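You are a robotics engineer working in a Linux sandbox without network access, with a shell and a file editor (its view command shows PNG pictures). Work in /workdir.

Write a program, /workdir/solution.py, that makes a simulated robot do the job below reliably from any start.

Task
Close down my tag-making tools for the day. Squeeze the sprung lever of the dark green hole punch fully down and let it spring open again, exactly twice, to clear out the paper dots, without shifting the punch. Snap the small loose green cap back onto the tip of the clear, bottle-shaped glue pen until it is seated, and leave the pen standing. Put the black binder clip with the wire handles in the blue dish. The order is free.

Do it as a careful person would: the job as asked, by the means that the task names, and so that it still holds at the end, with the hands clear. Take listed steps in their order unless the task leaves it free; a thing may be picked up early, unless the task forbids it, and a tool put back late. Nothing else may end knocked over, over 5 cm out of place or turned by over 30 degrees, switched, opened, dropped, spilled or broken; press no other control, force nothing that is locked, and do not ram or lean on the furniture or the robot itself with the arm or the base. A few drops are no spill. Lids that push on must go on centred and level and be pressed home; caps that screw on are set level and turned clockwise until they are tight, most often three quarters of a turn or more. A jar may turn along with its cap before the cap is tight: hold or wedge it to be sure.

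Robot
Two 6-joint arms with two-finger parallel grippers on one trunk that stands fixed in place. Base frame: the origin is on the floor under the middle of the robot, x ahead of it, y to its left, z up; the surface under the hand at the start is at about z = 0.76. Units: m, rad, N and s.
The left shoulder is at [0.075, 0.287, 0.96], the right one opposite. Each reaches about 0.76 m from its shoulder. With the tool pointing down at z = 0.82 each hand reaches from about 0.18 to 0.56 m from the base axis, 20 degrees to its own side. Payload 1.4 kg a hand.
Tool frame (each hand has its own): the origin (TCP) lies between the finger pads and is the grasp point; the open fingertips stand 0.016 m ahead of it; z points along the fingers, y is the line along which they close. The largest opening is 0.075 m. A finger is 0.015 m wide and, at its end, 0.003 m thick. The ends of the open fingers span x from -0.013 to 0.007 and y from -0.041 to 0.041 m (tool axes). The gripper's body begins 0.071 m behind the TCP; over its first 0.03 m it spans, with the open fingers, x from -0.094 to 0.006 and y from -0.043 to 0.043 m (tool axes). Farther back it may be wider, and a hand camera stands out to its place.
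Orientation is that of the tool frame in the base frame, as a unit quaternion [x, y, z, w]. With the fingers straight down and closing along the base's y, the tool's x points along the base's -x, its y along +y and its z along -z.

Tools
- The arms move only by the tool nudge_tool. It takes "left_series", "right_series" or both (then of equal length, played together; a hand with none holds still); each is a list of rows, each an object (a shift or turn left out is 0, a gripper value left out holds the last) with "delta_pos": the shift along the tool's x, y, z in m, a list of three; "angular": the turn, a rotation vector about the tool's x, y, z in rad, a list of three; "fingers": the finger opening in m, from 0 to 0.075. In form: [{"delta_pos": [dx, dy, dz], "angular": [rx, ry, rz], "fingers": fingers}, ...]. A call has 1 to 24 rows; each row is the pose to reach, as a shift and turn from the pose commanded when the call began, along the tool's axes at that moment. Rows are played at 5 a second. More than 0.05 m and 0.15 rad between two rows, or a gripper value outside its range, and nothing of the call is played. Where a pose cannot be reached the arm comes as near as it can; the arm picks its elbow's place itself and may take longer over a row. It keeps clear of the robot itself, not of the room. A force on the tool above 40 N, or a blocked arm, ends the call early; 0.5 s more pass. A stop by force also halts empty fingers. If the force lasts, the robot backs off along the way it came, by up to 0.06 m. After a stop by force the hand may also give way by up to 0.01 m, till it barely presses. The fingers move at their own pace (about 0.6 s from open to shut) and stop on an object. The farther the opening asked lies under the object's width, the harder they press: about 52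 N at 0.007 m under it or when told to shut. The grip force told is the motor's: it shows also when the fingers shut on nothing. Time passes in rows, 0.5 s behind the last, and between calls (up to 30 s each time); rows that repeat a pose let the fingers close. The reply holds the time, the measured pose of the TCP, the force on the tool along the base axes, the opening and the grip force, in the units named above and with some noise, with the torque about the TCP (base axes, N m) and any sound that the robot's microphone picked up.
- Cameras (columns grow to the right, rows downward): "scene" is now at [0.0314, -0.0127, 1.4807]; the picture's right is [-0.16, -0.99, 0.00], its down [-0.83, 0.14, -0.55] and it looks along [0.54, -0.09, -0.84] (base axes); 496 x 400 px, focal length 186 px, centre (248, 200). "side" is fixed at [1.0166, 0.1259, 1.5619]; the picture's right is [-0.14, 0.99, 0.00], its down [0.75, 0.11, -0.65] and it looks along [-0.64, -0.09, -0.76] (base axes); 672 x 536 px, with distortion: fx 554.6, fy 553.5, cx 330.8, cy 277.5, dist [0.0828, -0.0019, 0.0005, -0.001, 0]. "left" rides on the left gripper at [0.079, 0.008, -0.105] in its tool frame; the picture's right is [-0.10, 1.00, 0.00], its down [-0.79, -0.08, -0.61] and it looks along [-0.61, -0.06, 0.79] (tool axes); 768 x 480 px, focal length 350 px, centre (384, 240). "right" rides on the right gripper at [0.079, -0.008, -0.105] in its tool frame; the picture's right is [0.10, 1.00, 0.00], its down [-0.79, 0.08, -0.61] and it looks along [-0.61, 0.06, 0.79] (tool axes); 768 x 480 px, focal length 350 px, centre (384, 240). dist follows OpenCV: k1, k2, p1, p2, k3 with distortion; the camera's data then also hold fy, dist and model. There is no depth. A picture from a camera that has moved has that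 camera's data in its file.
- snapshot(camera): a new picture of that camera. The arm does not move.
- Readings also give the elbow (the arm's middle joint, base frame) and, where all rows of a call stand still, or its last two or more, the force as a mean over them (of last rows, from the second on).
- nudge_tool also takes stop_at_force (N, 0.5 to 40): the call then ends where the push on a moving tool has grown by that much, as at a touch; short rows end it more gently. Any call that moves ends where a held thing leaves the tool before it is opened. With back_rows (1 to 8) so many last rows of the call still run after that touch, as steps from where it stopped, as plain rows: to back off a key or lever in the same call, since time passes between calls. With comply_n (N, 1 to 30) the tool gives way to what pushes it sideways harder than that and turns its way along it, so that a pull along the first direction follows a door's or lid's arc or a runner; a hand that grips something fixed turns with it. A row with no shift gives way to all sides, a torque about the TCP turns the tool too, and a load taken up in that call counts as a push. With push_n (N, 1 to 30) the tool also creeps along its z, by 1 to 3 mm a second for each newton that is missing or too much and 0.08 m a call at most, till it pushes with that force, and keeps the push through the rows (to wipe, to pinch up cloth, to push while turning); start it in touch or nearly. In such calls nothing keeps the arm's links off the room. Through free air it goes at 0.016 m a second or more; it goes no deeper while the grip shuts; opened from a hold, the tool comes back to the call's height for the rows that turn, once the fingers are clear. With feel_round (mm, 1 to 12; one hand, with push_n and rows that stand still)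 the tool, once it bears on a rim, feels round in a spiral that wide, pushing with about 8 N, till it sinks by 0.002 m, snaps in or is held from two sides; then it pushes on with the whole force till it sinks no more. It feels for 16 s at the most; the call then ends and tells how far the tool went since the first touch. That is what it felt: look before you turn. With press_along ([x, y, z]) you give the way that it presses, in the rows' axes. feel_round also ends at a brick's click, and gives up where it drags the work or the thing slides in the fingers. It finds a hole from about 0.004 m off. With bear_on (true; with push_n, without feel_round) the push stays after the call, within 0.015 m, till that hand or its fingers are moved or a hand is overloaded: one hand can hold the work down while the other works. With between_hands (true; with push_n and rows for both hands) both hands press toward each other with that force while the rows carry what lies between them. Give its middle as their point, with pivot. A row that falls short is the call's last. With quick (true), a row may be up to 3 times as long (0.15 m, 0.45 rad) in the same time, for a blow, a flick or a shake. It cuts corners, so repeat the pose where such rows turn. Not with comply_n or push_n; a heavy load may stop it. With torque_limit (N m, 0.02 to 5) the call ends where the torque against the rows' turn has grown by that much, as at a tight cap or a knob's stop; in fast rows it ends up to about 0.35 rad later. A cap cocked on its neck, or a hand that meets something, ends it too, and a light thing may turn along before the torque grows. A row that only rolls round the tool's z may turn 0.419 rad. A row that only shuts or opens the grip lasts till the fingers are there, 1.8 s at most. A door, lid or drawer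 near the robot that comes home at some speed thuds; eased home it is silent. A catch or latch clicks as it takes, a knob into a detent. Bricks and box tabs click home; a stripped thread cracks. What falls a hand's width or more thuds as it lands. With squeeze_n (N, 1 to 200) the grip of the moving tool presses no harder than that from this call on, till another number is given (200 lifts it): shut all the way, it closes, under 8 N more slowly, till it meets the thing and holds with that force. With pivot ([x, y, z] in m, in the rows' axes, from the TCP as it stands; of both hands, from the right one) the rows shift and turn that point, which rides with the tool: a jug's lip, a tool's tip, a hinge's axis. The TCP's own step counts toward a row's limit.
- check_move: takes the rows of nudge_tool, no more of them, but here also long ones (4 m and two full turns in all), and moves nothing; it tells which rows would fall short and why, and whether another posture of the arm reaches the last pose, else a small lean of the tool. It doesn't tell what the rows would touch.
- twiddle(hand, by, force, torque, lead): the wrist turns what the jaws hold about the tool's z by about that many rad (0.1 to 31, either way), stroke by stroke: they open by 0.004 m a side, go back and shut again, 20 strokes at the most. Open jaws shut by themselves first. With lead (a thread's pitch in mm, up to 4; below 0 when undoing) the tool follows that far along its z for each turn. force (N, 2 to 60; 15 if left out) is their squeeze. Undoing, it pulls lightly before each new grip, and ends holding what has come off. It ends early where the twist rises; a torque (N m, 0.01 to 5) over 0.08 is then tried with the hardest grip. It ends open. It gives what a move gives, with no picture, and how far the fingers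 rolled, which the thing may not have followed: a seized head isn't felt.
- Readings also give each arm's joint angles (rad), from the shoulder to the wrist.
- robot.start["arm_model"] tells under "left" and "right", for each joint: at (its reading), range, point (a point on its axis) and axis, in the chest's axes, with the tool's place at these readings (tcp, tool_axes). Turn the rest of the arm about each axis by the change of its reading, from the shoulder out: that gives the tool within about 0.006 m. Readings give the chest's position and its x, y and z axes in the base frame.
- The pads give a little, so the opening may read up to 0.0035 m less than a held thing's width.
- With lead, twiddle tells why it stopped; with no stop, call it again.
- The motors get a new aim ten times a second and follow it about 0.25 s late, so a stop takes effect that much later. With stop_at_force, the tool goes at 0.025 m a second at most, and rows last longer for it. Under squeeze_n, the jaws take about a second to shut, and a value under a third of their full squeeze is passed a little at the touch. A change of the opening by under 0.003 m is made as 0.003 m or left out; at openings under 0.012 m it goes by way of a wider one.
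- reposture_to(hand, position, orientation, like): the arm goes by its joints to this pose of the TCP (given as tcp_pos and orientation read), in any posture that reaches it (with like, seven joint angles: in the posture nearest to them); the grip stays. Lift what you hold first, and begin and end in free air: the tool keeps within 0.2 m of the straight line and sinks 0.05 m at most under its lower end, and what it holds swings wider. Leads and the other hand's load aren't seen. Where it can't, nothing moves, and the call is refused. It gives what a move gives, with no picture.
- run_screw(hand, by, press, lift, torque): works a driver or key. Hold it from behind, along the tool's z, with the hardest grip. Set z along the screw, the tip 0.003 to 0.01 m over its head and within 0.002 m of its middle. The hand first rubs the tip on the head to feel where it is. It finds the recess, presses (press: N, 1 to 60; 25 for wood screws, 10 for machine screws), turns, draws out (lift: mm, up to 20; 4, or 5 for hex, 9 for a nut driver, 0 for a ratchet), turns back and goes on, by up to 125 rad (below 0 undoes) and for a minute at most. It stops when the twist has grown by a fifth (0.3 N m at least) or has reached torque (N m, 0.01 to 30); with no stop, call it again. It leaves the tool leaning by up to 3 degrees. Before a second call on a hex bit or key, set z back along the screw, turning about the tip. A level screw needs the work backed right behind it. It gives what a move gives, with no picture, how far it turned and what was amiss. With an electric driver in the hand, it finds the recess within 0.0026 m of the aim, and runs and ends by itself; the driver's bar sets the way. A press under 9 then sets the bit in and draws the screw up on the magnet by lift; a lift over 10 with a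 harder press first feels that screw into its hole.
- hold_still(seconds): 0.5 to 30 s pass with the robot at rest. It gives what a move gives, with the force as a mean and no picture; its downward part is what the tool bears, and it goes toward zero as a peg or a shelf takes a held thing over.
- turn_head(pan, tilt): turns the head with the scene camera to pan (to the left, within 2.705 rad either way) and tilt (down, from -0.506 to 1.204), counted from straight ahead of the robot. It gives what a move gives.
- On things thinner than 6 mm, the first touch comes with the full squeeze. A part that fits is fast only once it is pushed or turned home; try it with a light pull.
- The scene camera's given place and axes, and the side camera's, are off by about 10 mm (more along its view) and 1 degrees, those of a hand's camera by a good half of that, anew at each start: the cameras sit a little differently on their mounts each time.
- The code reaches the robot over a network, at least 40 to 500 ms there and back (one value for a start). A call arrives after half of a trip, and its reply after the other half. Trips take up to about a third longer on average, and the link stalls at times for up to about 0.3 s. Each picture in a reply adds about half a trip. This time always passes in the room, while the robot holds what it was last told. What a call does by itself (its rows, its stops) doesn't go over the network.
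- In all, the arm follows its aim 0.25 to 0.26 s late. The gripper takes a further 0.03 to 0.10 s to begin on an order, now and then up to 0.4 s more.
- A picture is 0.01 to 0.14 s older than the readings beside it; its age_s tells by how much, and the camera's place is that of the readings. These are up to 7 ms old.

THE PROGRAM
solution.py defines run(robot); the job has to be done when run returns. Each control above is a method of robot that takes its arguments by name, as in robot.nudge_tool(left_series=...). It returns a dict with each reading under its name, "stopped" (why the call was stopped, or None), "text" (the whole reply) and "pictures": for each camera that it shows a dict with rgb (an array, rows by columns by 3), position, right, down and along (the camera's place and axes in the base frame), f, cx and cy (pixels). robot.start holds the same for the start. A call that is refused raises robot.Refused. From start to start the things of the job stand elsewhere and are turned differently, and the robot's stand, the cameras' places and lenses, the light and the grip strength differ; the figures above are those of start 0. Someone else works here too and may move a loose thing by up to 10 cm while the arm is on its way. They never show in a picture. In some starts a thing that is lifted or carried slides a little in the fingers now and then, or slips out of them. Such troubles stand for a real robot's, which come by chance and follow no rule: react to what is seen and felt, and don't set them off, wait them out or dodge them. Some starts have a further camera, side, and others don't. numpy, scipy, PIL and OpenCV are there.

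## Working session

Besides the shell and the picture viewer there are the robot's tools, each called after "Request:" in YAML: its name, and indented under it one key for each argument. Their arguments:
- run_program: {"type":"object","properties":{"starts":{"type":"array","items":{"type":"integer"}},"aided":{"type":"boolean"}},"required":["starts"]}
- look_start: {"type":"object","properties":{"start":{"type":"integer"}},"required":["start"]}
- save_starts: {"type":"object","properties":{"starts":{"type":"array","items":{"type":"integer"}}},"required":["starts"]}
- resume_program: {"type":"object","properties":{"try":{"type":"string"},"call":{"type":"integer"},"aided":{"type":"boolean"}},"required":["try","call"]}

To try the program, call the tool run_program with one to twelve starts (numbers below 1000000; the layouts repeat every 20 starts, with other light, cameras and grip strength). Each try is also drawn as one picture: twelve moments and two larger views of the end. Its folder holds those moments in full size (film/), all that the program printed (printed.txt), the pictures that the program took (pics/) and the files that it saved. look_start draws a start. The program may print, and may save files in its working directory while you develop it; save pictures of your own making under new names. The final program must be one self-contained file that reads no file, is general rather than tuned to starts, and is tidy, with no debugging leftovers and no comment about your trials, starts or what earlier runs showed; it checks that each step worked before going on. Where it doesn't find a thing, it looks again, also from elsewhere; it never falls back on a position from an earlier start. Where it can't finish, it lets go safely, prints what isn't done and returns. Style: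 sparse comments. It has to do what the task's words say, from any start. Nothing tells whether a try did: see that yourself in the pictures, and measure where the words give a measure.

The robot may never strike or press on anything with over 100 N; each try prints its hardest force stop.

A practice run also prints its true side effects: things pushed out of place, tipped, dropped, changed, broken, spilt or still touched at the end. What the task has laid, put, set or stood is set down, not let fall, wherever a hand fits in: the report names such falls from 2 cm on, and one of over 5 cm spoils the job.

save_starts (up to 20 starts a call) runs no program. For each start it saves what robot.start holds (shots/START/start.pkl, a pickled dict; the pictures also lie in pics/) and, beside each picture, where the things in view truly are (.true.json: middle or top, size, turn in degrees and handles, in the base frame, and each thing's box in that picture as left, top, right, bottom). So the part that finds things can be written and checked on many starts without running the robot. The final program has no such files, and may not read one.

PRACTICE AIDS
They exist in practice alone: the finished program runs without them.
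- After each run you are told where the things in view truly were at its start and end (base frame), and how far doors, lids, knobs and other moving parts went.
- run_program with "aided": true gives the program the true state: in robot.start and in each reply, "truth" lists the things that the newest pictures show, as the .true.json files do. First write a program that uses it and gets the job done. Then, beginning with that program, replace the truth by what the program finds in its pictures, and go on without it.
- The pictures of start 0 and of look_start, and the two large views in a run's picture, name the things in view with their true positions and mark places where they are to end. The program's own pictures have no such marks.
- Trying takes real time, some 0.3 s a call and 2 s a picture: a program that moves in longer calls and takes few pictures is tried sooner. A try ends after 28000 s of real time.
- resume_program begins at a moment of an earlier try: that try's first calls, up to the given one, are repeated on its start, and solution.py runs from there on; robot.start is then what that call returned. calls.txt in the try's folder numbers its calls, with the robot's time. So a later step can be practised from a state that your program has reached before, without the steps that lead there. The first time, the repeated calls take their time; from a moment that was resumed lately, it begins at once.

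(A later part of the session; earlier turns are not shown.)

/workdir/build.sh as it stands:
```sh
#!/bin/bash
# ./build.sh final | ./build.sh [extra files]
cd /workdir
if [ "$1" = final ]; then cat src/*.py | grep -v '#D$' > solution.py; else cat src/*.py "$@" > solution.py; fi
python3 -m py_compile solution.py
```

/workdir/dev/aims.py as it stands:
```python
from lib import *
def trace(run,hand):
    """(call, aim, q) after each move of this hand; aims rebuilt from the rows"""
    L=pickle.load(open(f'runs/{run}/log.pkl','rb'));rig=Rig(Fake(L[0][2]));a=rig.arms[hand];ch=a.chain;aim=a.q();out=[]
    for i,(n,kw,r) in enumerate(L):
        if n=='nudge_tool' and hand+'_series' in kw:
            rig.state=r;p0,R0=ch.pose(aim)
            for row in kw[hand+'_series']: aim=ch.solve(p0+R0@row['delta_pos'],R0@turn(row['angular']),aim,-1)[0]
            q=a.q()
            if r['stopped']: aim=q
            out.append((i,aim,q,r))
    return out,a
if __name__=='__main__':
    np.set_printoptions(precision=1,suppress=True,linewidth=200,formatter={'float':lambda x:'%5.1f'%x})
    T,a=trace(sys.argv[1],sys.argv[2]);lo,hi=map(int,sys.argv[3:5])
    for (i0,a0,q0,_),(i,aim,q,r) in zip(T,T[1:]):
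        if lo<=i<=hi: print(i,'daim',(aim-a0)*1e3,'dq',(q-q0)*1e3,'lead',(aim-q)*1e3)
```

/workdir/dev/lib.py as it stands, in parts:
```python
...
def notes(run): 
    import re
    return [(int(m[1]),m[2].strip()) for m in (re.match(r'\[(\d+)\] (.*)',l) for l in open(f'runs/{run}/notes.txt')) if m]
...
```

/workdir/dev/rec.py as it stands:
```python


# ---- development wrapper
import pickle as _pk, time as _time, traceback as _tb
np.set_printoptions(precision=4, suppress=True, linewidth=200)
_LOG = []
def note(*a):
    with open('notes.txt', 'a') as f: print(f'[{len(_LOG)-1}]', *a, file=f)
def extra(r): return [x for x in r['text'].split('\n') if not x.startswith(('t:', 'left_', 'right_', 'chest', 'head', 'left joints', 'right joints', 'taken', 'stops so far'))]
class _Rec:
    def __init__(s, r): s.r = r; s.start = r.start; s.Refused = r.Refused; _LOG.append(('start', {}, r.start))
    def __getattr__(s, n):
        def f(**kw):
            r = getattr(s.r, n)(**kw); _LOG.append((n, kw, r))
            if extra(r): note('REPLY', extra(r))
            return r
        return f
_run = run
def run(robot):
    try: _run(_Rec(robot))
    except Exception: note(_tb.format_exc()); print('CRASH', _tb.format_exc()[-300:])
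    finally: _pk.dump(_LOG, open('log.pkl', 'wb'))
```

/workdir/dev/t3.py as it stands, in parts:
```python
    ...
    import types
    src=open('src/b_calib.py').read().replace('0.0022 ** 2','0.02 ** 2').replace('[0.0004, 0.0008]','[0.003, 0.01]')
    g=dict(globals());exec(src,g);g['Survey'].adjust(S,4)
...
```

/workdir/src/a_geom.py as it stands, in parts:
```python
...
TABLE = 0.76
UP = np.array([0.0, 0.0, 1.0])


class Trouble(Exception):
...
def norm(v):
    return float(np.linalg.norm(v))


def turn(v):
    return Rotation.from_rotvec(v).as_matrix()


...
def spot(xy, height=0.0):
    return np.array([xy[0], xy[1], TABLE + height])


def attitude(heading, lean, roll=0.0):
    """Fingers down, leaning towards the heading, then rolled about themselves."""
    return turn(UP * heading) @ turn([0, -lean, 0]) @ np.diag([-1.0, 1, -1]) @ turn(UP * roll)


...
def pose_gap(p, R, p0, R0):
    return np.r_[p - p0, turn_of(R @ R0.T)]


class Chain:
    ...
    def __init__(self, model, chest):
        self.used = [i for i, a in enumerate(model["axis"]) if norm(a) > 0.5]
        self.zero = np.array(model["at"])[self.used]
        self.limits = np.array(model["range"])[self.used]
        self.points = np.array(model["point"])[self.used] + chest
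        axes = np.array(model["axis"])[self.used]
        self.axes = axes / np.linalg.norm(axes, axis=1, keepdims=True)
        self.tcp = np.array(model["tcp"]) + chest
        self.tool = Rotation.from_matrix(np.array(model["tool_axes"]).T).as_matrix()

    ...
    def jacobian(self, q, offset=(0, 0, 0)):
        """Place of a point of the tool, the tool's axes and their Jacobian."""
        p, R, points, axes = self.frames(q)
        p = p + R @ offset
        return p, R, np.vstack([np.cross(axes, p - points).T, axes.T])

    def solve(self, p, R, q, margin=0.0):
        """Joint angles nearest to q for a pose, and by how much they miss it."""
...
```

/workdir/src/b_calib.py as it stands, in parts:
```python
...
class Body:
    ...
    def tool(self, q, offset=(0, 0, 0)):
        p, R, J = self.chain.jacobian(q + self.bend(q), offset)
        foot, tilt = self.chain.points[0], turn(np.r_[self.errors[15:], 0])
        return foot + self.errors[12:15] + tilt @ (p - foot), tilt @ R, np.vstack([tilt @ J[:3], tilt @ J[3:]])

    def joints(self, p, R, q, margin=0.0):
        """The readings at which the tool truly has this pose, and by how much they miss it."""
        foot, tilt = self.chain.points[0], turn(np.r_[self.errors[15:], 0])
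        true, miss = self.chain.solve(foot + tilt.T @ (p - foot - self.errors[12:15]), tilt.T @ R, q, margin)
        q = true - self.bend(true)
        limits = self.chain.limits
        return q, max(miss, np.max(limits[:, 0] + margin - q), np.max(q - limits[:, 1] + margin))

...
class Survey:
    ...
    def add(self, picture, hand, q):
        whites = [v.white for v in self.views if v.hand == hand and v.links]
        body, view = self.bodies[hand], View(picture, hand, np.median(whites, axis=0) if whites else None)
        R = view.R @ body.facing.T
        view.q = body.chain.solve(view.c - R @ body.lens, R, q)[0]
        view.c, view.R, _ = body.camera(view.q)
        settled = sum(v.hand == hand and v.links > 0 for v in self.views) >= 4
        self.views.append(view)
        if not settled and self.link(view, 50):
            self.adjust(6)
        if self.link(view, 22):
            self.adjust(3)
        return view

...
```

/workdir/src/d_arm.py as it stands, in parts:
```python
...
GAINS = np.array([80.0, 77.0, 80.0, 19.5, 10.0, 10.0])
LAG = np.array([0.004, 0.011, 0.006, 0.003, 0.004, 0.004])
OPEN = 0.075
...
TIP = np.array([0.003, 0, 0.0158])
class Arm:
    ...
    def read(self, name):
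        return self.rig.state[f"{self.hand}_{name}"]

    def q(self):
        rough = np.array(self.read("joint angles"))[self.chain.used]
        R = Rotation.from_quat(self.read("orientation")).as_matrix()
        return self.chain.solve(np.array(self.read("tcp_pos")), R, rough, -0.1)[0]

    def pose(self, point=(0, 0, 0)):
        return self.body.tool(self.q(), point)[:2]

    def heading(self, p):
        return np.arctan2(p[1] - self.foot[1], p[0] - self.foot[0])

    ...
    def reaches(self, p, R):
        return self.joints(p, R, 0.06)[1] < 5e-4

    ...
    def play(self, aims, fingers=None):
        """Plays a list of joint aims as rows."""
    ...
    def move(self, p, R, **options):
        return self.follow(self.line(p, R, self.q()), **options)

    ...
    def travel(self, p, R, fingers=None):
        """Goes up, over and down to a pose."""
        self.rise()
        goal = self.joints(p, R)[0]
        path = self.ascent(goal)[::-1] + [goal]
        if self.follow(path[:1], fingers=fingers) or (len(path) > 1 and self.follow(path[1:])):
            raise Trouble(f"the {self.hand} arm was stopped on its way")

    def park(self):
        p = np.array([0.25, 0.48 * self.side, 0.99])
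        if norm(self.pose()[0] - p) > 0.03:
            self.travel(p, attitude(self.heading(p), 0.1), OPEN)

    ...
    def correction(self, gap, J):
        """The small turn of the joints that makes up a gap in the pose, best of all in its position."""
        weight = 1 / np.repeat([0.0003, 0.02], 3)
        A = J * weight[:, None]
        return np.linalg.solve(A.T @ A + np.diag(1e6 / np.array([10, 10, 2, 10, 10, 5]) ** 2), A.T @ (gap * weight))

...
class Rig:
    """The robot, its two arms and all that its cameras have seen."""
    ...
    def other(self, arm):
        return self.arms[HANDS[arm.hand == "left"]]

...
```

View /workdir/v/a.png

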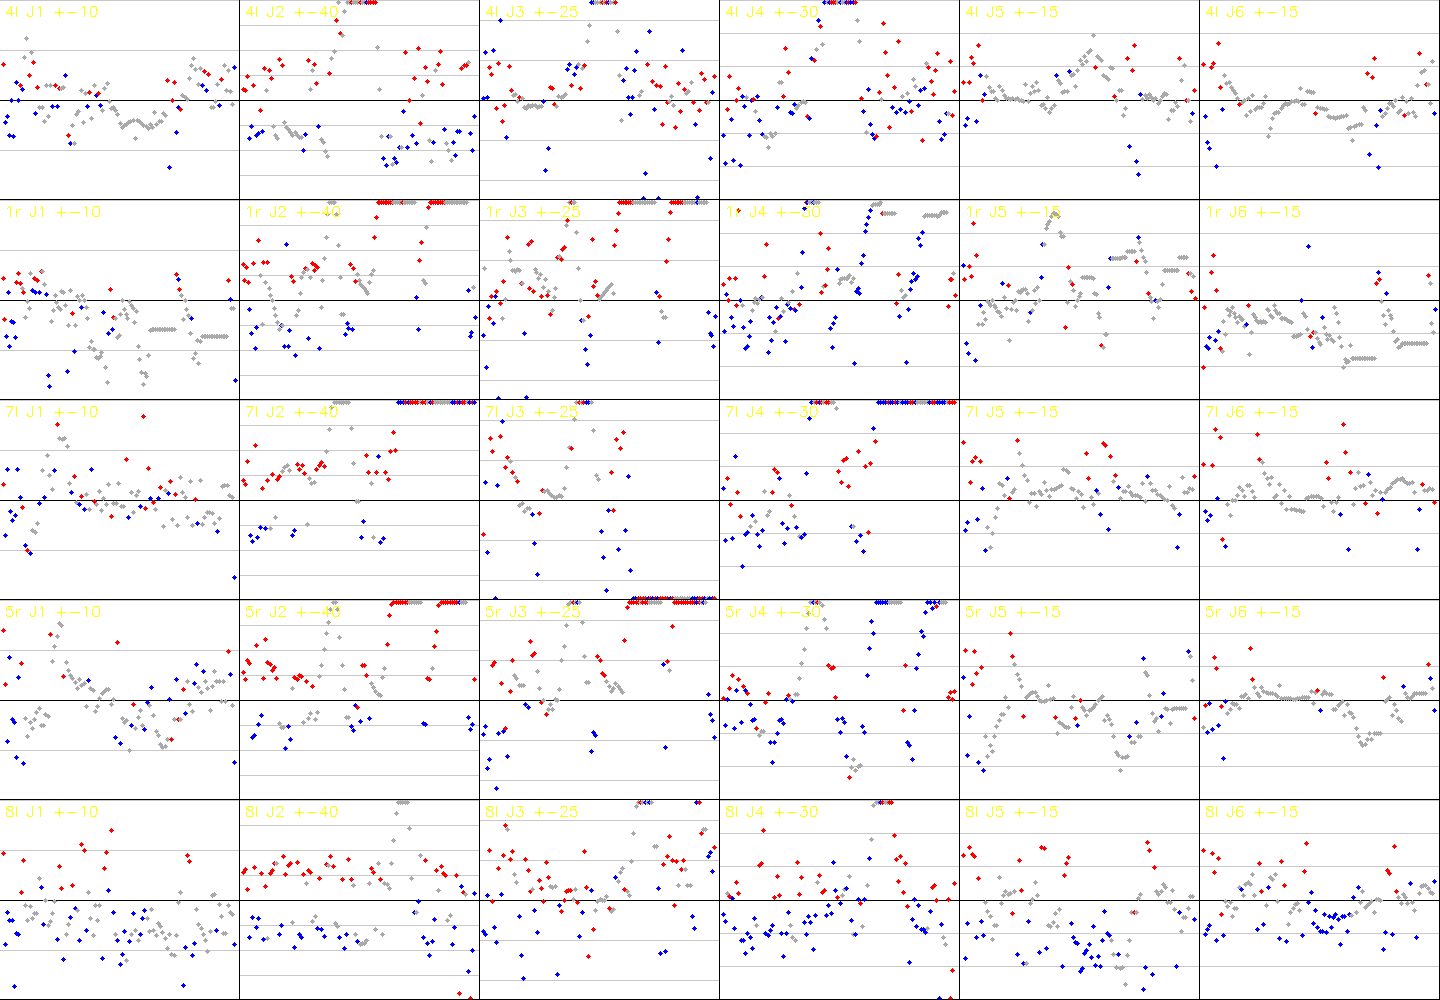

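```bash
cd /workdir/dev && export OMP_NUM_THREADS=1 OPENBLAS_NUM_THREADS=1; cat > t15.py <<'E'
from aims import *
np.set_printoptions(precision=1,suppress=True,linewidth=200,formatter={'float':lambda x:'%5.1f'%x})
T,a=trace('010_start4','left')
raw=lambda r:np.array(r['left_joint angles'])[a.chain.used]
for (i0,a0,q0,r0),(i,aim,q,r) in zip(T,T[1:]):
    if 48<=i<=57 or 64<=i<=82:
        p,R,J=a.chain.jacobian(raw(r));tau=-J.T@np.r_[r['left_force'],r['left_torque']]
        print(i,'dq',(raw(r)-raw(r0))*1e3,'lead',(aim-raw(r))*1e3,'tau/K',tau/GAINS*1e3)
E
python3 t15.py
```

```text
48 dq [  0.0  35.0  32.0 -62.0   0.0   5.0] lead [ -0.8  16.0   0.7  -6.2   2.0  -0.7] tau/K [ -2.9   9.9   6.1   4.5   6.9   0.3]
49 dq [  0.0  12.0   0.0  -9.0   0.0   0.0] lead [ -0.8  13.8   0.4 -10.4   1.4  -0.4] tau/K [ -5.1   9.9  -1.5 -21.5  19.6  -0.8]
50 dq [ -2.0  -1.0   2.0  -2.0   0.0   0.0] lead [ -2.1  -9.0  -2.0 -10.9   0.7  -0.1] tau/K [ -3.4   1.4   8.0  24.6   6.2  -0.3]
51 dq [  2.0   0.0   0.0   0.0   0.0   2.0] lead [  1.4 -10.9  -2.1 -11.2   0.2  -2.3] tau/K [  6.6  -7.2   1.9  16.7 -19.3   9.1]
52 dq [ -2.0   0.0   0.0   0.0   0.0  -2.0] lead [ -1.6 -11.8  -1.4 -14.2   0.3   0.2] tau/K [ -0.2  -4.8  -3.7  -7.1   0.8   0.5]
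53 dq [  2.0   0.0   0.0  -2.0   0.0   2.0] lead [  1.5 -13.0  -1.5 -10.1   0.1  -1.7] tau/K [  1.2 -13.3  -5.9  -2.7  -0.6   6.4]
54 dq [ -3.0   0.0   0.0   0.0   0.0  -2.0] lead [ -0.7 -14.4  -1.3 -10.9   0.2   0.6] tau/K [  2.6  -2.6   2.1   9.8  -9.0   1.4]
55 dq [  3.0  -2.0   0.0   0.0   0.0   2.0] lead [  1.4 -13.1  -1.5 -10.0   0.0  -1.5] tau/K [  4.9   4.1   7.6  18.9 -13.3   5.4]
56 dq [ -3.0   0.0   0.0  -7.0   0.0   0.0] lead [ -0.6 -14.2  -1.8  -2.1   0.2  -1.1] tau/K [  5.4  -0.7  23.6  81.5 -14.8  -0.7]
57 dq [  3.0   0.0   0.0   2.0   0.0   0.0] lead [  1.2 -14.9  -1.6   5.1  -0.0  -1.1] tau/K [  4.8  -2.1   8.8  33.8 -15.5   0.2]
64 dq [  2.0  -2.0  89.0 -90.0   0.0   0.0] lead [ -2.6  11.8   2.9  -4.1   2.1  -2.7] tau/K [ -3.4   9.7  20.9  68.7  10.1  -2.0]
65 dq [  0.0   7.0   3.0  -9.0   0.0   0.0] lead [ -4.3  14.1  -1.2  -1.4   1.3  -2.1] tau/K [  1.7   6.0  -1.1 -18.4   1.0  -2.2]
67 dq [ -2.0  11.0   0.0   2.0  -2.0   0.0] lead [ -1.4   6.4  -1.5  -2.4   2.6  -1.9] tau/K [ -5.9 -10.0 -30.3 -110.1  14.6 -11.9]
68 dq [  0.0  -4.0  -2.0  -2.0   0.0   0.0] lead [ -1.2 -10.5   0.8  -1.7   1.5  -1.8] tau/K [ -2.8   4.6  23.5  92.1   3.5  -2.6]
69 dq [  2.0   2.0   0.0   0.0   2.0   0.0] lead [  1.0 -15.6   0.6  -0.8  -0.8  -1.3] tau/K [ -0.3  -2.6  -2.3  -3.8   3.2   0.8]
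70 dq [ -2.0  -2.0   0.0   0.0   0.0   0.0] lead [ -2.3 -17.1   0.8  -0.4  -0.7  -0.8] tau/K [ -2.6 -17.0 -13.3 -21.4   4.9  -3.4]
71 dq [  2.0   0.0   0.0   2.0   0.0   0.0] lead [  0.6 -20.4   1.4  -0.8  -1.3  -0.6] tau/K [ -3.6 -11.1  -4.0   7.3   7.4  -0.8]
72 dq [ -4.0   0.0  -5.0   3.0  -2.0   0.0] lead [ -0.7 -22.7   7.5  -5.0   0.4  -0.7] tau/K [  5.9  -1.7  10.7  52.0 -14.3   6.8]
73 dq [  4.0   9.0  -3.0  -3.0   2.0   0.0] lead [  0.7  10.6   8.8  -5.4  -1.9  -0.6] tau/K [ -1.8  -1.7 -14.6 -60.4   6.7   0.1]
74 dq [ -2.0   0.0   3.0  -9.0   0.0   0.0] lead [ -1.9  16.7   3.5  12.3  -1.3  -0.2] tau/K [ -0.6   7.8  -0.4 -17.7   0.9   3.4]
75 dq [  2.0   2.0  -3.0   3.0   0.0   0.0] lead [  1.5  19.4   6.3  11.9  -0.9  -0.2] tau/K [  0.1  12.2   0.8 -24.1  -1.5   4.9]
76 dq [ -4.0   3.0  -4.0  -1.0  -4.0   0.0] lead [  0.5  31.8   8.2  15.3   3.7  -0.1] tau/K [ -3.2  21.7   4.6 -27.1  10.4  -5.6]
77 dq [  4.0   2.0   0.0  -7.0   0.0   0.0] lead [  0.7  43.0   8.9  23.9   2.9  -0.3] tau/K [ -7.1  16.6 -11.9 -87.4  16.9  -6.5]
78 dq [ -4.0  17.0   7.0   3.0   0.0  -2.0] lead [ -0.5  26.8   2.9  22.2   2.4   1.7] tau/K [ -2.1  17.0   7.3  -4.8   8.3  -4.2]
79 dq [  2.0   0.0   0.0   0.0   0.0   2.0] lead [ -1.0  26.0   7.8  16.7   1.1  -0.7] tau/K [ -2.9  15.1   8.2   1.6  10.8  -5.3]
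80 dq [ -2.0   0.0   5.0 -15.0   0.0   0.0] lead [  1.1  35.4   8.6  38.0   1.2  -0.7] tau/K [  1.4   8.8 -17.7 -94.5  -9.1   2.9]
81 dq [  0.0   0.0   0.0   1.0   0.0  -2.0] lead [  1.6  43.8  14.7  50.2   1.2   1.2] tau/K [ -2.5  18.5  -9.5 -78.5  -0.9  -2.8]
82 dq [  2.0   2.0   2.0  -8.0  -3.0   0.0] lead [ -0.1  50.4  18.7  70.2   4.3   1.2] tau/K [  5.3  35.7  14.6 -11.0 -19.0   2.0]
```

```bash
cd /workdir && cp -r src src_v1 && python3 - <<'E'
import re
p='src/d_arm.py';s=open(p).read()
s=s.replace('''        rough = np.array(self.read("joint angles"))[self.chain.used]
        R = Rotation.from_quat(self.read("orientation")).as_matrix()
        return self.chain.solve(np.array(self.read("tcp_pos")), R, rough, -0.1)[0]
''','''        return np.array(self.read("joint angles"))[self.chain.used]
''')
s=s.replace("LAG = np.array([0.004, 0.011, 0.006, 0.003, 0.004, 0.004])","LAG = np.array([0.003, 0.013, 0.006, 0.006, 0.005, 0.005])")
open(p,'w').write(s)
p='src/a_geom.py';s=open(p).read()
s=s.replace('''        self.points = np.array(model["point"])''','''        self.limits[2, 0] = ELBOW
        self.points = np.array(model["point"])''')
s=s.replace('''UP = np.array([0.0, 0.0, 1.0])
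''','''UP = np.array([0.0, 0.0, 1.0])
ELBOW = 0.55  # with a straighter elbow the force that is reckoned from the motors runs wild
''')
open(p,'w').write(s)
p='src/b_calib.py';s=open(p).read()
s=s.replace("view.q = body.chain.solve(view.c - R @ body.lens, R, q)[0]","view.q = body.chain.solve(view.c - R @ body.lens, R, q, -1)[0]")
open(p,'w').write(s)
E
cat > dev/exp7.py <<'E'


def run(robot):
    rig = Rig(robot)
    for arm in rig.arms.values():
        rig.other(arm).park()
        for xy, lean, twist in (((0.42, -0.07 * arm.side), 0.42, 0), ((0.5, -0.06 * arm.side), 0.65, 0.3), ((0.33, 0.0), 0.35, -0.6)):
            p = spot(xy, 0.15); R = attitude(arm.heading(p) + twist, lean)
            if not arm.reaches(p - R @ TIP, R): note('far'); continue
            arm.travel(p + 0.02 * UP - R @ TIP, R, 0.012)
            F = turn(UP * arm.heading(p))
            def err(p): return np.round(F.T @ (arm.pose(TIP)[0] - p) * 1000, 1)
            for rep in range(2):
                q = arm.body.joints(p - R @ TIP, R, arm.q())[0]
                down = q - arm.body.joints(p + 0.01 * UP - R @ TIP, R, q)[0]
                way = np.where(down < -0.002, -1, 1)
                back = way * np.maximum(np.abs(down), 0.008) + 2 * way * LAG
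                aim = q + way * LAG
                out = []
                for n in range(4):
                    if rep: arm.play([aim - back] * 2 + [aim - back * t for t in (0.6, 0.4, 0.25, 0.12, 0, 0)])
                    else: arm.play([aim - back] * 2 + [aim - back * t for t in (0.4, 0, 0)])
                    out.append(err(p))
                    now, R0, J = arm.body.tool(arm.q(), TIP)
                    if n < 3: aim = aim + arm.correction(pose_gap(p, R, now, R0), J)
                for d in (0.4, 0.9, 1.5):
                    a0 = arm.aim
                    arm.play([a0 + (aim + d * down - a0) * t for t in (0.33, 0.67, 1, 1)]); out.append(err(p - 0.01 * d * UP))
                note(arm.hand[0], round(arm.q()[2], 2), rep, *[' '.join('%4.1f' % x for x in e) + ' |' for e in out])
E
./build.sh dev/exp7.py dev/rec.py
```

```text
(no output)
```

Request:
run_program:
  starts: [4,7]

```text
start 4: the program ran to its end; ended at 170 s after 97 calls; force stops 0; side effects: none; picture: runs/011_start4/film.png
truly, at the start (base frame, m): punch lever middle [0.333, -0.12, 0.81], turned to -0.0 degrees (shut 0.0, open 22.0); glue pen middle [0.413, -0.072, 0.817], turned -169.0 degrees; binder clip middle [0.589, 0.025, 0.768], turned -161.0 degrees; blue sorting dish middle [0.642, 0.354, 0.776], turned 28.0 degrees; one-hole punch middle [0.322, -0.11, 0.78], turned -135.0 degrees; cap of the glue pen middle [0.481, 0.057, 0.769], turned -135.0 degrees; staple magazine middle [0.444, -0.302, 0.774], turned to -0.0 degrees (shut 0.0, open 4.0); stapler arm middle [0.461, -0.288, 0.774], turned to -0.0 degrees (shut 0.0, open 7.0); rose-gold stapler middle [0.437, -0.311, 0.774], turned -32.0 degrees; brown kraft card middle [0.475, -0.318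, 0.76], turned -101.0 degrees; cream hang card with a checked header middle [0.582, -0.164, 0.762], turned -130.0 degrees; aged tan card middle [0.547, -0.285, 0.761], turned -180.0 degrees; plain white card middle [0.608, -0.173, 0.76], turned -142.0 degrees; strip of tape backing middle [0.555, -0.31, 0.762], its own corners [[0.557, -0.296, 0.763], [0.546, -0.321, 0.762], [0.552, -0.326, 0.762], [0.564, -0.298, 0.763]], 100% lying open
truly, at the end (base frame, m): punch lever middle [0.333, -0.12, 0.81], turned to -0.0 degrees (shut 0.0, open 22.0); glue pen middle [0.413, -0.072, 0.817], turned -169.0 degrees; binder clip middle [0.589, 0.025, 0.768], turned -161.0 degrees; blue sorting dish middle [0.642, 0.354, 0.776], turned 28.0 degrees; one-hole punch middle [0.322, -0.11, 0.78], turned -135.0 degrees; cap of the glue pen middle [0.481, 0.057, 0.769], turned -135.0 degrees; cream hang card with a checked header middle [0.582, -0.164, 0.762], turned -130.0 degrees; stapler arm middle [0.461, -0.288, 0.774], turned to -0.0 degrees (shut 0.0, open 7.0); staple magazine middle [0.444, -0.302, 0.774], turned to -0.0 degrees (shut 0.0, open 4.0); plain white card middle [0.608, -0.173, 0.76], turned -142.0 degrees; rose-gold stapler middle [0.437, -0.311, 0.774], turned -32.0 degrees; blue side tab of the game carton middle [0.661, -0.069, 0.772], turned to -0.0 degrees (shut -5.0, open 150.0); brown kraft card middle [0.475, -0.318, 0.76], turned -101.0 degrees; aged tan card middle [0.547, -0.285, 0.761], turned -180.0 degrees; barcode flap of the game carton middle [0.701, 0.01, 0.772], turned to -0.0 degrees (shut -5.0, open 150.0); windmill postage stamp middle [0.658, -0.195, 0.762], turned -131.0 degrees
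truly, parts that move: punch lever turns from 0 (shut) to 22 (open) degrees: -0 at the start, -0 to -0 on the way, -0 at the end; staple magazine turns from 0 (shut) to 4 (open) degrees: -0 at the start, -0 to -0 on the way, -0 at the end; stapler arm turns from 0 (shut) to 7 (open) degrees: -0 at the start, -0 to -0 on the way, -0 at the end; narrow dust flap of the white box turns from 155 (shut) to 0 (open) degrees: -0 at the start, -0 to -0 on the way, -0 at the end; blue side tab of the game carton turns from -5 (shut) to 150 (open) degrees: -0 at the start, -0 to -0 on the way, -0 at the end; barcode flap of the game carton turns from -5 (shut) to 150 (open) degrees: -0 at the start, -0 to -0 on the way, -0 at the end

start 7: the program ran to its end; ended at 179 s after 97 calls; force stops 0; side effects: none; picture: runs/011_start7/film.png
truly, at the start (base frame, m): punch lever middle [0.297, -0.156, 0.81], turned to -0.0 degrees (shut 0.0, open 22.0); glue pen middle [0.463, -0.035, 0.817], turned 15.0 degrees; binder clip middle [0.538, 0.12, 0.768], turned 128.0 degrees; blue sorting dish middle [0.66, 0.204, 0.776], turned -37.0 degrees; one-hole punch middle [0.286, -0.145, 0.78], turned -135.0 degrees; cap of the glue pen middle [0.445, 0.021, 0.769], turned -135.0 degrees; stapler arm middle [0.426, -0.324, 0.774], turned to -0.0 degrees (shut 0.0, open 7.0); staple magazine middle [0.408, -0.338, 0.774], turned to -0.0 degrees (shut 0.0, open 4.0); rose-gold stapler middle [0.402, -0.347, 0.774], turned -32.0 degrees; cream hang card with a checked header middle [0.547, -0.199, 0.762], turned -130.0 degrees; brown kraft card middle [0.439, -0.353, 0.76], turned -101.0 degrees; plain white card middle [0.573, -0.209, 0.76], turned -142.0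 degrees; aged tan card middle [0.512, -0.32, 0.761], turned -180.0 degrees; strip of tape backing middle [0.52, -0.346, 0.762], its own corners [[0.522, -0.331, 0.763], [0.51, -0.357, 0.762], [0.517, -0.361, 0.762], [0.528, -0.333, 0.763]], 100% lying open; blue side tab of the game carton middle [0.626, -0.104, 0.772], turned to -0.0 degrees (shut -5.0, open 150.0); windmill postage stamp middle [0.622, -0.23, 0.762], turned -131.0 degrees
truly, at the end (base frame, m): punch lever middle [0.297, -0.156, 0.81], turned to -0.0 degrees (shut 0.0, open 22.0); glue pen middle [0.463, -0.035, 0.817], turned 15.0 degrees; binder clip middle [0.538, 0.12, 0.768], turned 128.0 degrees; blue sorting dish middle [0.66, 0.204, 0.776], turned -37.0 degrees; cap of the glue pen middle [0.445, 0.021, 0.769], turned -135.0 degrees; one-hole punch middle [0.286, -0.145, 0.78], turned -135.0 degrees; cream hang card with a checked header middle [0.547, -0.199, 0.762], turned -130.0 degrees; blue side tab of the game carton middle [0.626, -0.104, 0.772], turned to -0.0 degrees (shut -5.0, open 150.0); plain white card middle [0.573, -0.209, 0.76], turned -142.0 degrees; stapler arm middle [0.426, -0.324, 0.774], turned to -0.0 degrees (shut 0.0, open 7.0); barcode flap of the game carton middle [0.665, -0.026, 0.772], turned to -0.0 degrees (shut -5.0, open 150.0); staple magazine middle [0.408, -0.338, 0.774], turned to -0.0 degrees (shut 0.0, open 4.0); rose-gold stapler middle [0.402, -0.347, 0.774], turned -32.0 degrees; aged tan card middle [0.512, -0.32, 0.761], turned -180.0 degrees; brown kraft card middle [0.439, -0.353, 0.76], turned -101.0 degrees; windmill postage stamp middle [0.622, -0.23, 0.762], turned -131.0 degrees
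truly, parts that move: punch lever turns from 0 (shut) to 22 (open) degrees: -0 at the start, -0 to -0 on the way, -0 at the end; stapler arm turns from 0 (shut) to 7 (open) degrees: -0 at the start, -0 to -0 on the way, -0 at the end; staple magazine turns from 0 (shut) to 4 (open) degrees: -0 at the start, -0 to -0 on the way, -0 at the end; blue side tab of the game carton turns from -5 (shut) to 150 (open) degrees: -0 at the start, -0 to -0 on the way, -0 at the end; narrow dust flap of the white box turns from 155 (shut) to 0 (open) degrees: -0 at the start, -0 to -0 on the way, -0 at the end; barcode flap of the game carton turns from -5 (shut) to 150 (open) degrees: -0 at the start, -0 to -0 on the way, -0 at the end
```

```bash
cd /workdir && cut -d' ' -f2- runs/011_start4/notes.txt runs/011_start7/notes.txt
```

```text
l 1.04 0 -0.4 -0.2  1.3 | -0.4  0.1 -2.9 | -0.5  0.2 -1.7 |  1.6 -0.2  2.1 |  0.8 -0.2  2.5 |  0.1 -0.2  2.0 |  0.4 -0.2  3.9 |
l 1.05 1 -0.4 -0.6 -0.7 |  1.2  0.0  0.4 | -1.2  0.0 -0.5 |  0.8  0.8  1.4 |  0.4 -0.3  1.4 |  0.0 -0.3  1.0 | -1.3 -0.3 -0.7 |
l 1.1 0 -0.1  0.4  1.0 |  0.9  0.4 -1.9 | -0.9 -0.0 -5.2 |  0.4  0.8  4.6 |  0.6 -0.2  5.6 | -0.4 -0.2  5.4 | -0.3 -0.2  3.7 |
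l 1.1 1 -0.7 -1.2 -2.5 |  0.3  0.0 -0.2 |  0.6  0.2  2.1 | -0.4 -0.5 -1.1 | -0.0 -0.6  1.4 | -0.1 -0.4  1.1 | -0.2 -0.4  1.9 |
l 1.62 0  1.1 -0.4 -0.7 | -0.4 -0.3 -1.5 |  0.1  0.5  2.5 | -1.8  0.5 -1.1 |  0.1  0.5  0.0 | -0.9  0.5 -0.4 | -1.5 -0.4 -1.6 |
l 1.61 1  0.9 -0.2 -1.2 | -0.3  0.4  1.2 | -0.1  0.3 -0.7 | -0.1 -0.7 -0.7 | -0.9 -0.8 -0.4 | -1.4 -0.8  0.2 | -0.2 -0.7  0.4 |
r 1.04 0 -0.3 -0.5 -1.4 |  0.1  0.3 -0.5 |  1.4 -1.6  3.2 | -0.1  0.7  0.2 | -1.8  1.8 -0.9 | -0.6  1.8  1.1 | -1.7  1.8 -1.0 |
r 1.06 1  0.6  0.5  2.3 | -0.3 -0.5 -1.2 |  0.6 -0.6  3.4 |  0.6 -1.4 -2.7 | -0.8 -0.4 -5.4 | -0.8 -0.4 -5.5 | -1.1 -0.4 -3.4 |
r 1.1 0  3.1 -0.9  4.5 | -1.1  0.6 -1.4 | -0.8  0.6 -4.8 | -1.0 -0.4 -0.1 | -1.8 -0.4 -0.2 | -1.7 -0.4  0.3 | -1.4 -0.4 -0.2 |
r 1.1 1 -0.6 -0.4 -3.8 |  1.4 -0.6  3.9 | -0.2  0.1  0.1 | -0.9 -0.1 -2.8 | -0.9  0.0 -0.6 | -0.8  1.1 -1.2 | -1.7  0.8 -2.5 |
r 1.62 0  0.5 -0.7 -1.1 |  0.3  1.0  0.1 | -0.3  0.0 -0.1 |  0.3  0.0  0.6 |  0.2  0.0 -0.0 | -0.5 -0.0 -0.3 | -0.3 -0.0  1.1 |
r 1.62 1 -0.1 -0.6 -1.4 |  0.2 -0.2 -0.4 |  0.2  0.8  0.7 |  0.6 -0.7  1.6 |  0.2  0.2  0.9 | -0.2  0.2  0.4 | -0.6  0.2  0.1 |
l 1.06 0 -1.8  0.5 -2.4 |  1.2  0.5  2.2 | -0.4 -0.1 -1.6 | -0.4 -0.2 -1.6 |  0.6 -0.7  0.9 |  0.1 -0.2 -0.7 | -0.0 -0.8  0.7 |
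l 1.05 1  0.8  0.8  3.3 | -1.2  0.0 -5.0 |  1.3 -0.3  1.3 | -0.8  0.0  0.5 | -1.0 -0.6  1.3 | -2.0 -0.6 -0.6 | -2.6 -0.6 -0.6 |
l 1.12 0  2.0  2.8  0.4 | -2.3  0.3 -4.4 | -0.4 -1.4  5.2 |  1.8 -1.1  1.2 |  0.9 -1.0 -1.7 | -0.3 -1.0 -5.4 | -0.6 -1.5 -5.0 |
l 1.11 1  1.3  0.9 -1.2 | -2.6 -0.6 -3.3 |  0.7  0.7  0.8 | -0.8 -0.6  2.8 |  0.4 -0.7  4.1 | -0.4  0.5  2.5 |  0.7 -0.7  4.5 |
l 1.62 0  0.9  0.3 -0.3 |  1.0  0.5 -1.2 | -1.8 -0.0 -1.8 |  0.2  0.0  2.2 | -1.0 -0.1  2.2 | -1.4 -0.1  2.1 | -1.1 -0.9  2.6 |
l 1.63 1  1.2 -0.5 -0.6 | -1.7  1.2 -0.3 |  1.6 -0.3  1.3 | -1.8  0.5 -1.1 | -1.7  0.3 -1.0 | -1.6  0.3 -1.3 | -3.0  0.3 -1.2 |
r 1.06 0  0.2 -1.0 -2.7 | -0.7  0.0 -0.7 |  1.7 -0.2  4.2 | -1.8 -0.3 -1.6 | -2.4  0.7 -0.7 | -1.0  1.7  1.6 | -2.8  0.7  0.0 |
r 1.06 1  1.0  0.3  1.0 | -1.0 -0.6  1.2 |  0.1  1.8  0.2 | -1.3 -0.5 -5.2 | -0.1 -0.5 -3.0 | -0.9 -0.5 -1.8 | -1.5 -0.5 -2.3 |
r 1.11 0 -0.0 -0.1 -2.1 |  2.0 -0.7  1.8 |  0.4  0.1  2.3 | -3.4  1.5 -5.6 | -3.2  1.6 -2.8 | -3.2  1.5 -3.5 | -3.3  0.4 -3.7 |
r 1.11 1 -0.9  2.1 -4.5 |  0.2 -1.7  3.6 |  1.8 -1.0  1.9 | -1.6  0.4 -1.0 | -1.7  1.2 -2.1 | -1.4  0.6 -0.4 | -2.3  0.6 -0.6 |
r 1.62 0  0.8 -1.3  0.9 |  0.5  0.0 -0.8 | -1.8  0.8 -2.6 |  1.0  0.6  2.2 |  1.0  1.0  2.2 |  0.8  0.6  2.7 |  0.3  0.9  2.3 |
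r 1.61 1 -0.8 -0.0 -0.8 |  1.0 -1.3 -0.3 |  0.6 -0.1 -0.3 | -0.2  2.0 -0.4 | -1.0  2.0 -0.4 | -1.5  2.0  0.5 | -1.1  2.0  1.6 |
```

```bash
cd /workdir && cat > dev/exp7.py <<'E'


def creep(arm, p, R, point, mode):
    q = arm.q()
    now, R0, J = arm.body.tool(q, point)
    gap = pose_gap(p, R, now, R0)
    step, lead = arm.correction(gap, J), arm.aim - q
    if mode == 0:
        L = np.array([0.0015, 0.013, 0.005, 0.005, 0.003, 0.003])
        moving = np.abs(step) * np.linalg.norm(J[:3], axis=0) > 0.00035
        ahead = np.where(lead * np.sign(step) > 0.5 * L, lead, 0.7 * L * np.sign(step))
        aim = np.where(moving, q + step + ahead, q + 0.7 * lead)
    else:
        way = np.sign(step) * (np.abs(step) > 0.0015)
        aim = arm.aim + (0.7 if mode != 2 else 1.0) * step
        aim[1] += way[1] * max(0.008 - way[1] * lead[1], 0)
    arm.play([aim] * (2 if mode < 3 else 1))


def run(robot):
    rig = Rig(robot)
    for arm in rig.arms.values():
        rig.other(arm).park()
        for xy, lean, twist in (((0.42, -0.07 * arm.side), 0.42, 0), ((0.5, -0.06 * arm.side), 0.65, 0.3)):
            p = spot(xy, 0.15); R = attitude(arm.heading(p) + twist, lean)
            arm.travel(p + 0.02 * UP - R @ TIP, R, 0.012)
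            F = turn(UP * arm.heading(p))
            def err(p): return np.round(F.T @ (arm.pose(TIP)[0] - p) * 1000, 1).tolist()
            for mode in range(4):
                arm.move(p + 0.02 * UP - R @ TIP, R)
                arm.move(p - R @ TIP, R, pace=0.01)
                out = [err(p)]
                for n in range(16):
                    t = p - 0.002 * max(n - 7, 0) * UP
                    creep(arm, t, R, TIP, mode); out.append(err(t))
                note(mode, out)
E
./build.sh dev/exp7.py dev/rec.py
```

```text
(no output)
```

Request:
run_program:
  starts: [4,7]

```text
start 4: the program ran to its end; ended at 150 s after 150 calls; force stops 0; side effects: none; picture: runs/012_start4/film.png
truly, at the start (base frame, m): punch lever middle [0.333, -0.12, 0.81], turned to -0.0 degrees (shut 0.0, open 22.0); glue pen middle [0.413, -0.072, 0.817], turned -169.0 degrees; binder clip middle [0.589, 0.025, 0.768], turned -161.0 degrees; blue sorting dish middle [0.642, 0.354, 0.776], turned 28.0 degrees; one-hole punch middle [0.322, -0.11, 0.78], turned -135.0 degrees; cap of the glue pen middle [0.481, 0.057, 0.769], turned -135.0 degrees; staple magazine middle [0.444, -0.302, 0.774], turned to -0.0 degrees (shut 0.0, open 4.0); stapler arm middle [0.461, -0.288, 0.774], turned to -0.0 degrees (shut 0.0, open 7.0); rose-gold stapler middle [0.437, -0.311, 0.774], turned -32.0 degrees; brown kraft card middle [0.475, -0.318, 0.76], turned -101.0 degrees; cream hang card with a checked header middle [0.582, -0.164, 0.762], turned -130.0 degrees; aged tan card middle [0.547, -0.285, 0.761], turned -180.0 degrees; plain white card middle [0.608, -0.173, 0.76], turned -142.0 degrees; strip of tape backing middle [0.555, -0.31, 0.762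], its own corners [[0.557, -0.296, 0.763], [0.546, -0.321, 0.762], [0.552, -0.326, 0.762], [0.564, -0.298, 0.763]], 100% lying open
truly, at the end (base frame, m): punch lever middle [0.333, -0.12, 0.81], turned to -0.0 degrees (shut 0.0, open 22.0); glue pen middle [0.413, -0.072, 0.817], turned -169.0 degrees; binder clip middle [0.589, 0.025, 0.768], turned -161.0 degrees; blue sorting dish middle [0.642, 0.354, 0.776], turned 28.0 degrees; cap of the glue pen middle [0.481, 0.057, 0.769], turned -135.0 degrees; cream hang card with a checked header middle [0.582, -0.164, 0.762], turned -130.0 degrees; blue side tab of the game carton middle [0.661, -0.069, 0.772], turned to -0.0 degrees (shut -5.0, open 150.0); plain white card middle [0.608, -0.173, 0.76], turned -142.0 degrees; one-hole punch middle [0.322, -0.11, 0.78], turned -135.0 degrees; strip of white gauze middle [0.223, -0.407, 0.761], its own corners [[0.257, -0.341, 0.761], [0.16, -0.45, 0.76], [0.187, -0.473, 0.76], [0.283, -0.363, 0.762]], 96% lying open; art brush middle [0.35, -0.541, 0.765], turned -45.0 degrees; windmill postage stamp middle [0.658, -0.195, 0.762], turned -131.0 degrees; barcode flap of the game carton middle [0.701, 0.01, 0.772], turned to -0.0 degrees (shut -5.0, open 150.0); stapler arm middle [0.461, -0.288, 0.774], turned to -0.0 degrees (shut 0.0, open 7.0); aged tan card middle [0.547, -0.285, 0.761], turned -180.0 degrees; plum-headed sticker card sealed in its sleeve middle [0.673, -0.21, 0.761], turned -177.0 degrees
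truly, parts that move: punch lever turns from 0 (shut) to 22 (open) degrees: -0 at the start, -0 to -0 on the way, -0 at the end; staple magazine turns from 0 (shut) to 4 (open) degrees: -0 at the start, -0 to -0 on the way, -0 at the end; stapler arm turns from 0 (shut) to 7 (open) degrees: -0 at the start, -0 to -0 on the way, -0 at the end; narrow dust flap of the white box turns from 155 (shut) to 0 (open) degrees: -0 at the start, -0 to -0 on the way, -0 at the end; blue side tab of the game carton turns from -5 (shut) to 150 (open) degrees: -0 at the start, -0 to -0 on the way, -0 at the end; barcode flap of the game carton turns from -5 (shut) to 150 (open) degrees: -0 at the start, -0 to -0 on the way, -0 at the end
CRASH "solution.py", line 691, in play
    reply = self.rig.call("nudge_tool", **{self.hand + "_series": rows})
  File "solution.py", line 802, in call
    raise Trouble(f"a move was refused ({refusal})") from None
<run_path>.Trouble: a move was refused (row 1 steps farther than a row can; nothing moved)

start 7: the program ran to its end; ended at 163 s after 150 calls; force stops 0; side effects: none; picture: runs/012_start7/film.png
truly, at the start (base frame, m): punch lever middle [0.297, -0.156, 0.81], turned to -0.0 degrees (shut 0.0, open 22.0); glue pen middle [0.463, -0.035, 0.817], turned 15.0 degrees; binder clip middle [0.538, 0.12, 0.768], turned 128.0 degrees; blue sorting dish middle [0.66, 0.204, 0.776], turned -37.0 degrees; one-hole punch middle [0.286, -0.145, 0.78], turned -135.0 degrees; cap of the glue pen middle [0.445, 0.021, 0.769], turned -135.0 degrees; stapler arm middle [0.426, -0.324, 0.774], turned to -0.0 degrees (shut 0.0, open 7.0); staple magazine middle [0.408, -0.338, 0.774], turned to -0.0 degrees (shut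 0.0, open 4.0); rose-gold stapler middle [0.402, -0.347, 0.774], turned -32.0 degrees; cream hang card with a checked header middle [0.547, -0.199, 0.762], turned -130.0 degrees; brown kraft card middle [0.439, -0.353, 0.76], turned -101.0 degrees; plain white card middle [0.573, -0.209, 0.76], turned -142.0 degrees; aged tan card middle [0.512, -0.32, 0.761], turned -180.0 degrees; strip of tape backing middle [0.52, -0.346, 0.762], its own corners [[0.522, -0.331, 0.763], [0.51, -0.357, 0.762], [0.517, -0.361, 0.762], [0.528, -0.333, 0.763]], 100% lying open; blue side tab of the game carton middle [0.626, -0.104, 0.772], turned to -0.0 degrees (shut -5.0, open 150.0); windmill postage stamp middle [0.622, -0.23, 0.762], turned -131.0 degrees
truly, at the end (base frame, m): punch lever middle [0.297, -0.156, 0.81], turned to -0.0 degrees (shut 0.0, open 22.0); glue pen middle [0.463, -0.035, 0.817], turned 15.0 degrees; binder clip middle [0.538, 0.12, 0.768], turned 128.0 degrees; blue sorting dish middle [0.66, 0.204, 0.776], turned -37.0 degrees; cap of the glue pen middle [0.445, 0.021, 0.769], turned -135.0 degrees; blue side tab of the game carton middle [0.626, -0.104, 0.772], turned to -0.0 degrees (shut -5.0, open 150.0); cream hang card with a checked header middle [0.547, -0.199, 0.762], turned -130.0 degrees; barcode flap of the game carton middle [0.665, -0.026, 0.772], turned to -0.0 degrees (shut -5.0, open 150.0); plain white card middle [0.573, -0.209, 0.76], turned -142.0 degrees; art brush middle [0.315, -0.576, 0.765], turned -45.0 degrees; windmill postage stamp middle [0.622, -0.23, 0.762], turned -131.0 degrees; one-hole punch middle [0.286, -0.145, 0.78], turned -135.0 degrees; pale yellow card middle [0.421, -0.46, 0.76], turned -141.0 degrees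; rose-gold stapler middle [0.402, -0.347, 0.774], turned -32.0 degrees; plum-headed sticker card sealed in its sleeve middle [0.638, -0.245, 0.761], turned -177.0 degrees; staple magazine middle [0.408, -0.338, 0.774], turned to -0.0 degrees (shut 0.0, open 4.0)
truly, parts that move: punch lever turns from 0 (shut) to 22 (open) degrees: -0 at the start, -0 to -0 on the way, -0 at the end; stapler arm turns from 0 (shut) to 7 (open) degrees: -0 at the start, -0 to -0 on the way, -0 at the end; staple magazine turns from 0 (shut) to 4 (open) degrees: -0 at the start, -0 to -0 on the way, -0 at the end; blue side tab of the game carton turns from -5 (shut) to 150 (open) degrees: -0 at the start, -0 to -0 on the way, -0 at the end; narrow dust flap of the white box turns from 155 (shut) to 0 (open) degrees: -0 at the start, -0 to -0 on the way, -0 at the end; barcode flap of the game carton turns from -5 (shut) to 150 (open) degrees: -0 at the start, -0 to -0 on the way, -0 at the end
CRASH "solution.py", line 691, in play
    reply = self.rig.call("nudge_tool", **{self.hand + "_series": rows})
  File "solution.py", line 802, in call
    raise Trouble(f"a move was refused ({refusal})") from None
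<run_path>.Trouble: a move was refused (row 1 steps farther than a row can; nothing moved)
```

```bash
cd /workdir && python3 - <<'E'
import numpy as np,glob
np.set_printoptions(precision=1,suppress=True,linewidth=200)
D={}
for f in glob.glob('runs/012_start*/notes.txt'):
    for l in open(f):
        try: _,m,o=l.split(' ',2);D.setdefault(int(m),[]).append(eval(o))
        except Exception: print(l)
for m,v in D.items():
    v=np.array(v);r=np.sqrt((v**2).mean(0))
    print(m,len(v));print(r.T);print(' max descent',abs(v[:,9:]).max((0,1)),'mean',v[:,9:].mean((0,1)))
E
```

```text
[149] Traceback (most recent call last):

  File "solution.py", line 1320, in run

    try: _run(_Rec(robot))

         ~~~~^^^^^^^^^^^^^

  File "solution.py", line 1287, in run

    rig.other(arm).park()

    ~~~~~~~~~~~~~~~~~~~^^

  File "solution.py", line 752, in park

    self.travel(p, attitude(self.heading(p), 0.1), OPEN)

    ~~~~~~~~~~~^^^^^^^^^^^^^^^^^^^^^^^^^^^^^^^^^^^^^^^^^

  File "solution.py", line 746, in travel

    if self.follow(path[:1], fingers=fingers) or (len(path) > 1 and self.follow(path[1:])):

       ~~~~~~~~~~~^^^^^^^^^^^^^^^^^^^^^^^^^^^

  File "solution.py", line 721, in follow

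    stopped = self.glide(aims, **options)

  File "solution.py", line 706, in glide

    return self.play(aims[1:] + aims[-1:], fingers)

           ~~~~~~~~~^^^^^^^^^^^^^^^^^^^^^^^^^^^^^^^

  File "solution.py", line 691, in play

    reply = self.rig.call("nudge_tool", **{self.hand + "_series": rows})

  File "solution.py", line 802, in call

    raise Trouble(f"a move was refused ({refusal})") from None

<run_path>.Trouble: a move was refused (row 1 steps farther than a row can; nothing moved)



[149] Traceback (most recent call last):

  File "solution.py", line 1320, in run

    try: _run(_Rec(robot))

         ~~~~^^^^^^^^^^^^^

  File "solution.py", line 1287, in run

    rig.other(arm).park()

    ~~~~~~~~~~~~~~~~~~~^^

  File "solution.py", line 752, in park

    self.travel(p, attitude(self.heading(p), 0.1), OPEN)

    ~~~~~~~~~~~^^^^^^^^^^^^^^^^^^^^^^^^^^^^^^^^^^^^^^^^^

  File "solution.py", line 746, in travel

    if self.follow(path[:1], fingers=fingers) or (len(path) > 1 and self.follow(path[1:])):

       ~~~~~~~~~~~^^^^^^^^^^^^^^^^^^^^^^^^^^^

  File "solution.py", line 721, in follow

    stopped = self.glide(aims, **options)

  File "solution.py", line 706, in glide

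    return self.play(aims[1:] + aims[-1:], fingers)

           ~~~~~~~~~^^^^^^^^^^^^^^^^^^^^^^^^^^^^^^^

  File "solution.py", line 691, in play

    reply = self.rig.call("nudge_tool", **{self.hand + "_series": rows})

  File "solution.py", line 802, in call

    raise Trouble(f"a move was refused ({refusal})") from None

<run_path>.Trouble: a move was refused (row 1 steps farther than a row can; nothing moved)



0 4
[[1.1 0.7 0.9 0.9 0.8 0.6 0.8 0.6 1.3 0.6 0.7 1.2 0.8 1.2 0.4 1.2 0.8]
 [0.9 0.7 1.  0.5 0.4 0.3 1.  0.7 0.6 0.5 0.8 0.5 0.3 1.  0.5 0.5 0.6]
 [1.5 1.1 1.8 1.3 0.8 0.5 1.3 0.8 1.6 1.9 1.4 1.9 2.2 0.9 1.2 0.5 0.9]]
 max descent [2.1 1.5 3.3] mean [ 0.1 -0.1  0.3]
1 4
[[0.8 1.1 0.6 0.7 0.6 0.7 0.4 0.5 0.3 0.5 0.7 0.7 0.8 0.9 0.6 0.7 0.5]
 [0.9 0.3 0.3 0.3 0.6 0.5 0.4 0.7 0.4 0.7 0.1 0.6 0.7 0.9 0.3 0.3 0.7]
 [1.3 2.1 1.6 1.7 1.6 0.8 1.7 1.  0.7 1.4 2.2 1.7 2.9 1.3 1.5 2.  0.9]]
 max descent [1.5 1.2 4.4] mean [-0.  -0.   1.1]
2 4
[[0.7 0.4 0.2 0.3 0.6 0.5 0.9 0.5 0.3 1.1 0.7 0.7 0.4 0.7 1.  0.8 0.8]
 [0.3 0.5 0.6 0.5 0.6 0.5 0.6 0.5 0.6 0.5 0.5 0.6 0.6 0.7 0.4 0.6 0.6]
 [1.5 1.  0.5 1.7 1.6 0.6 2.  1.7 0.3 2.  2.6 2.  3.  1.6 1.8 1.4 2.9]]
 max descent [2.  1.2 5.9] mean [ 0.1 -0.1 -0.1]
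3 4
[[0.2 0.2 0.5 0.3 0.4 0.4 0.5 0.8 0.6 0.9 0.6 0.9 0.4 0.5 0.5 0.7 0.9]
 [0.5 0.3 0.3 0.7 0.5 0.3 0.5 0.4 0.4 0.7 0.4 0.7 0.3 0.6 0.4 0.6 0.4]
 [1.3 1.1 0.3 1.1 1.4 0.9 1.1 0.5 0.2 1.9 2.2 4.3 2.3 2.  1.9 1.2 1.6]]
 max descent [1.7 1.1 5.6] mean [-0.2 -0.   1.2]
```

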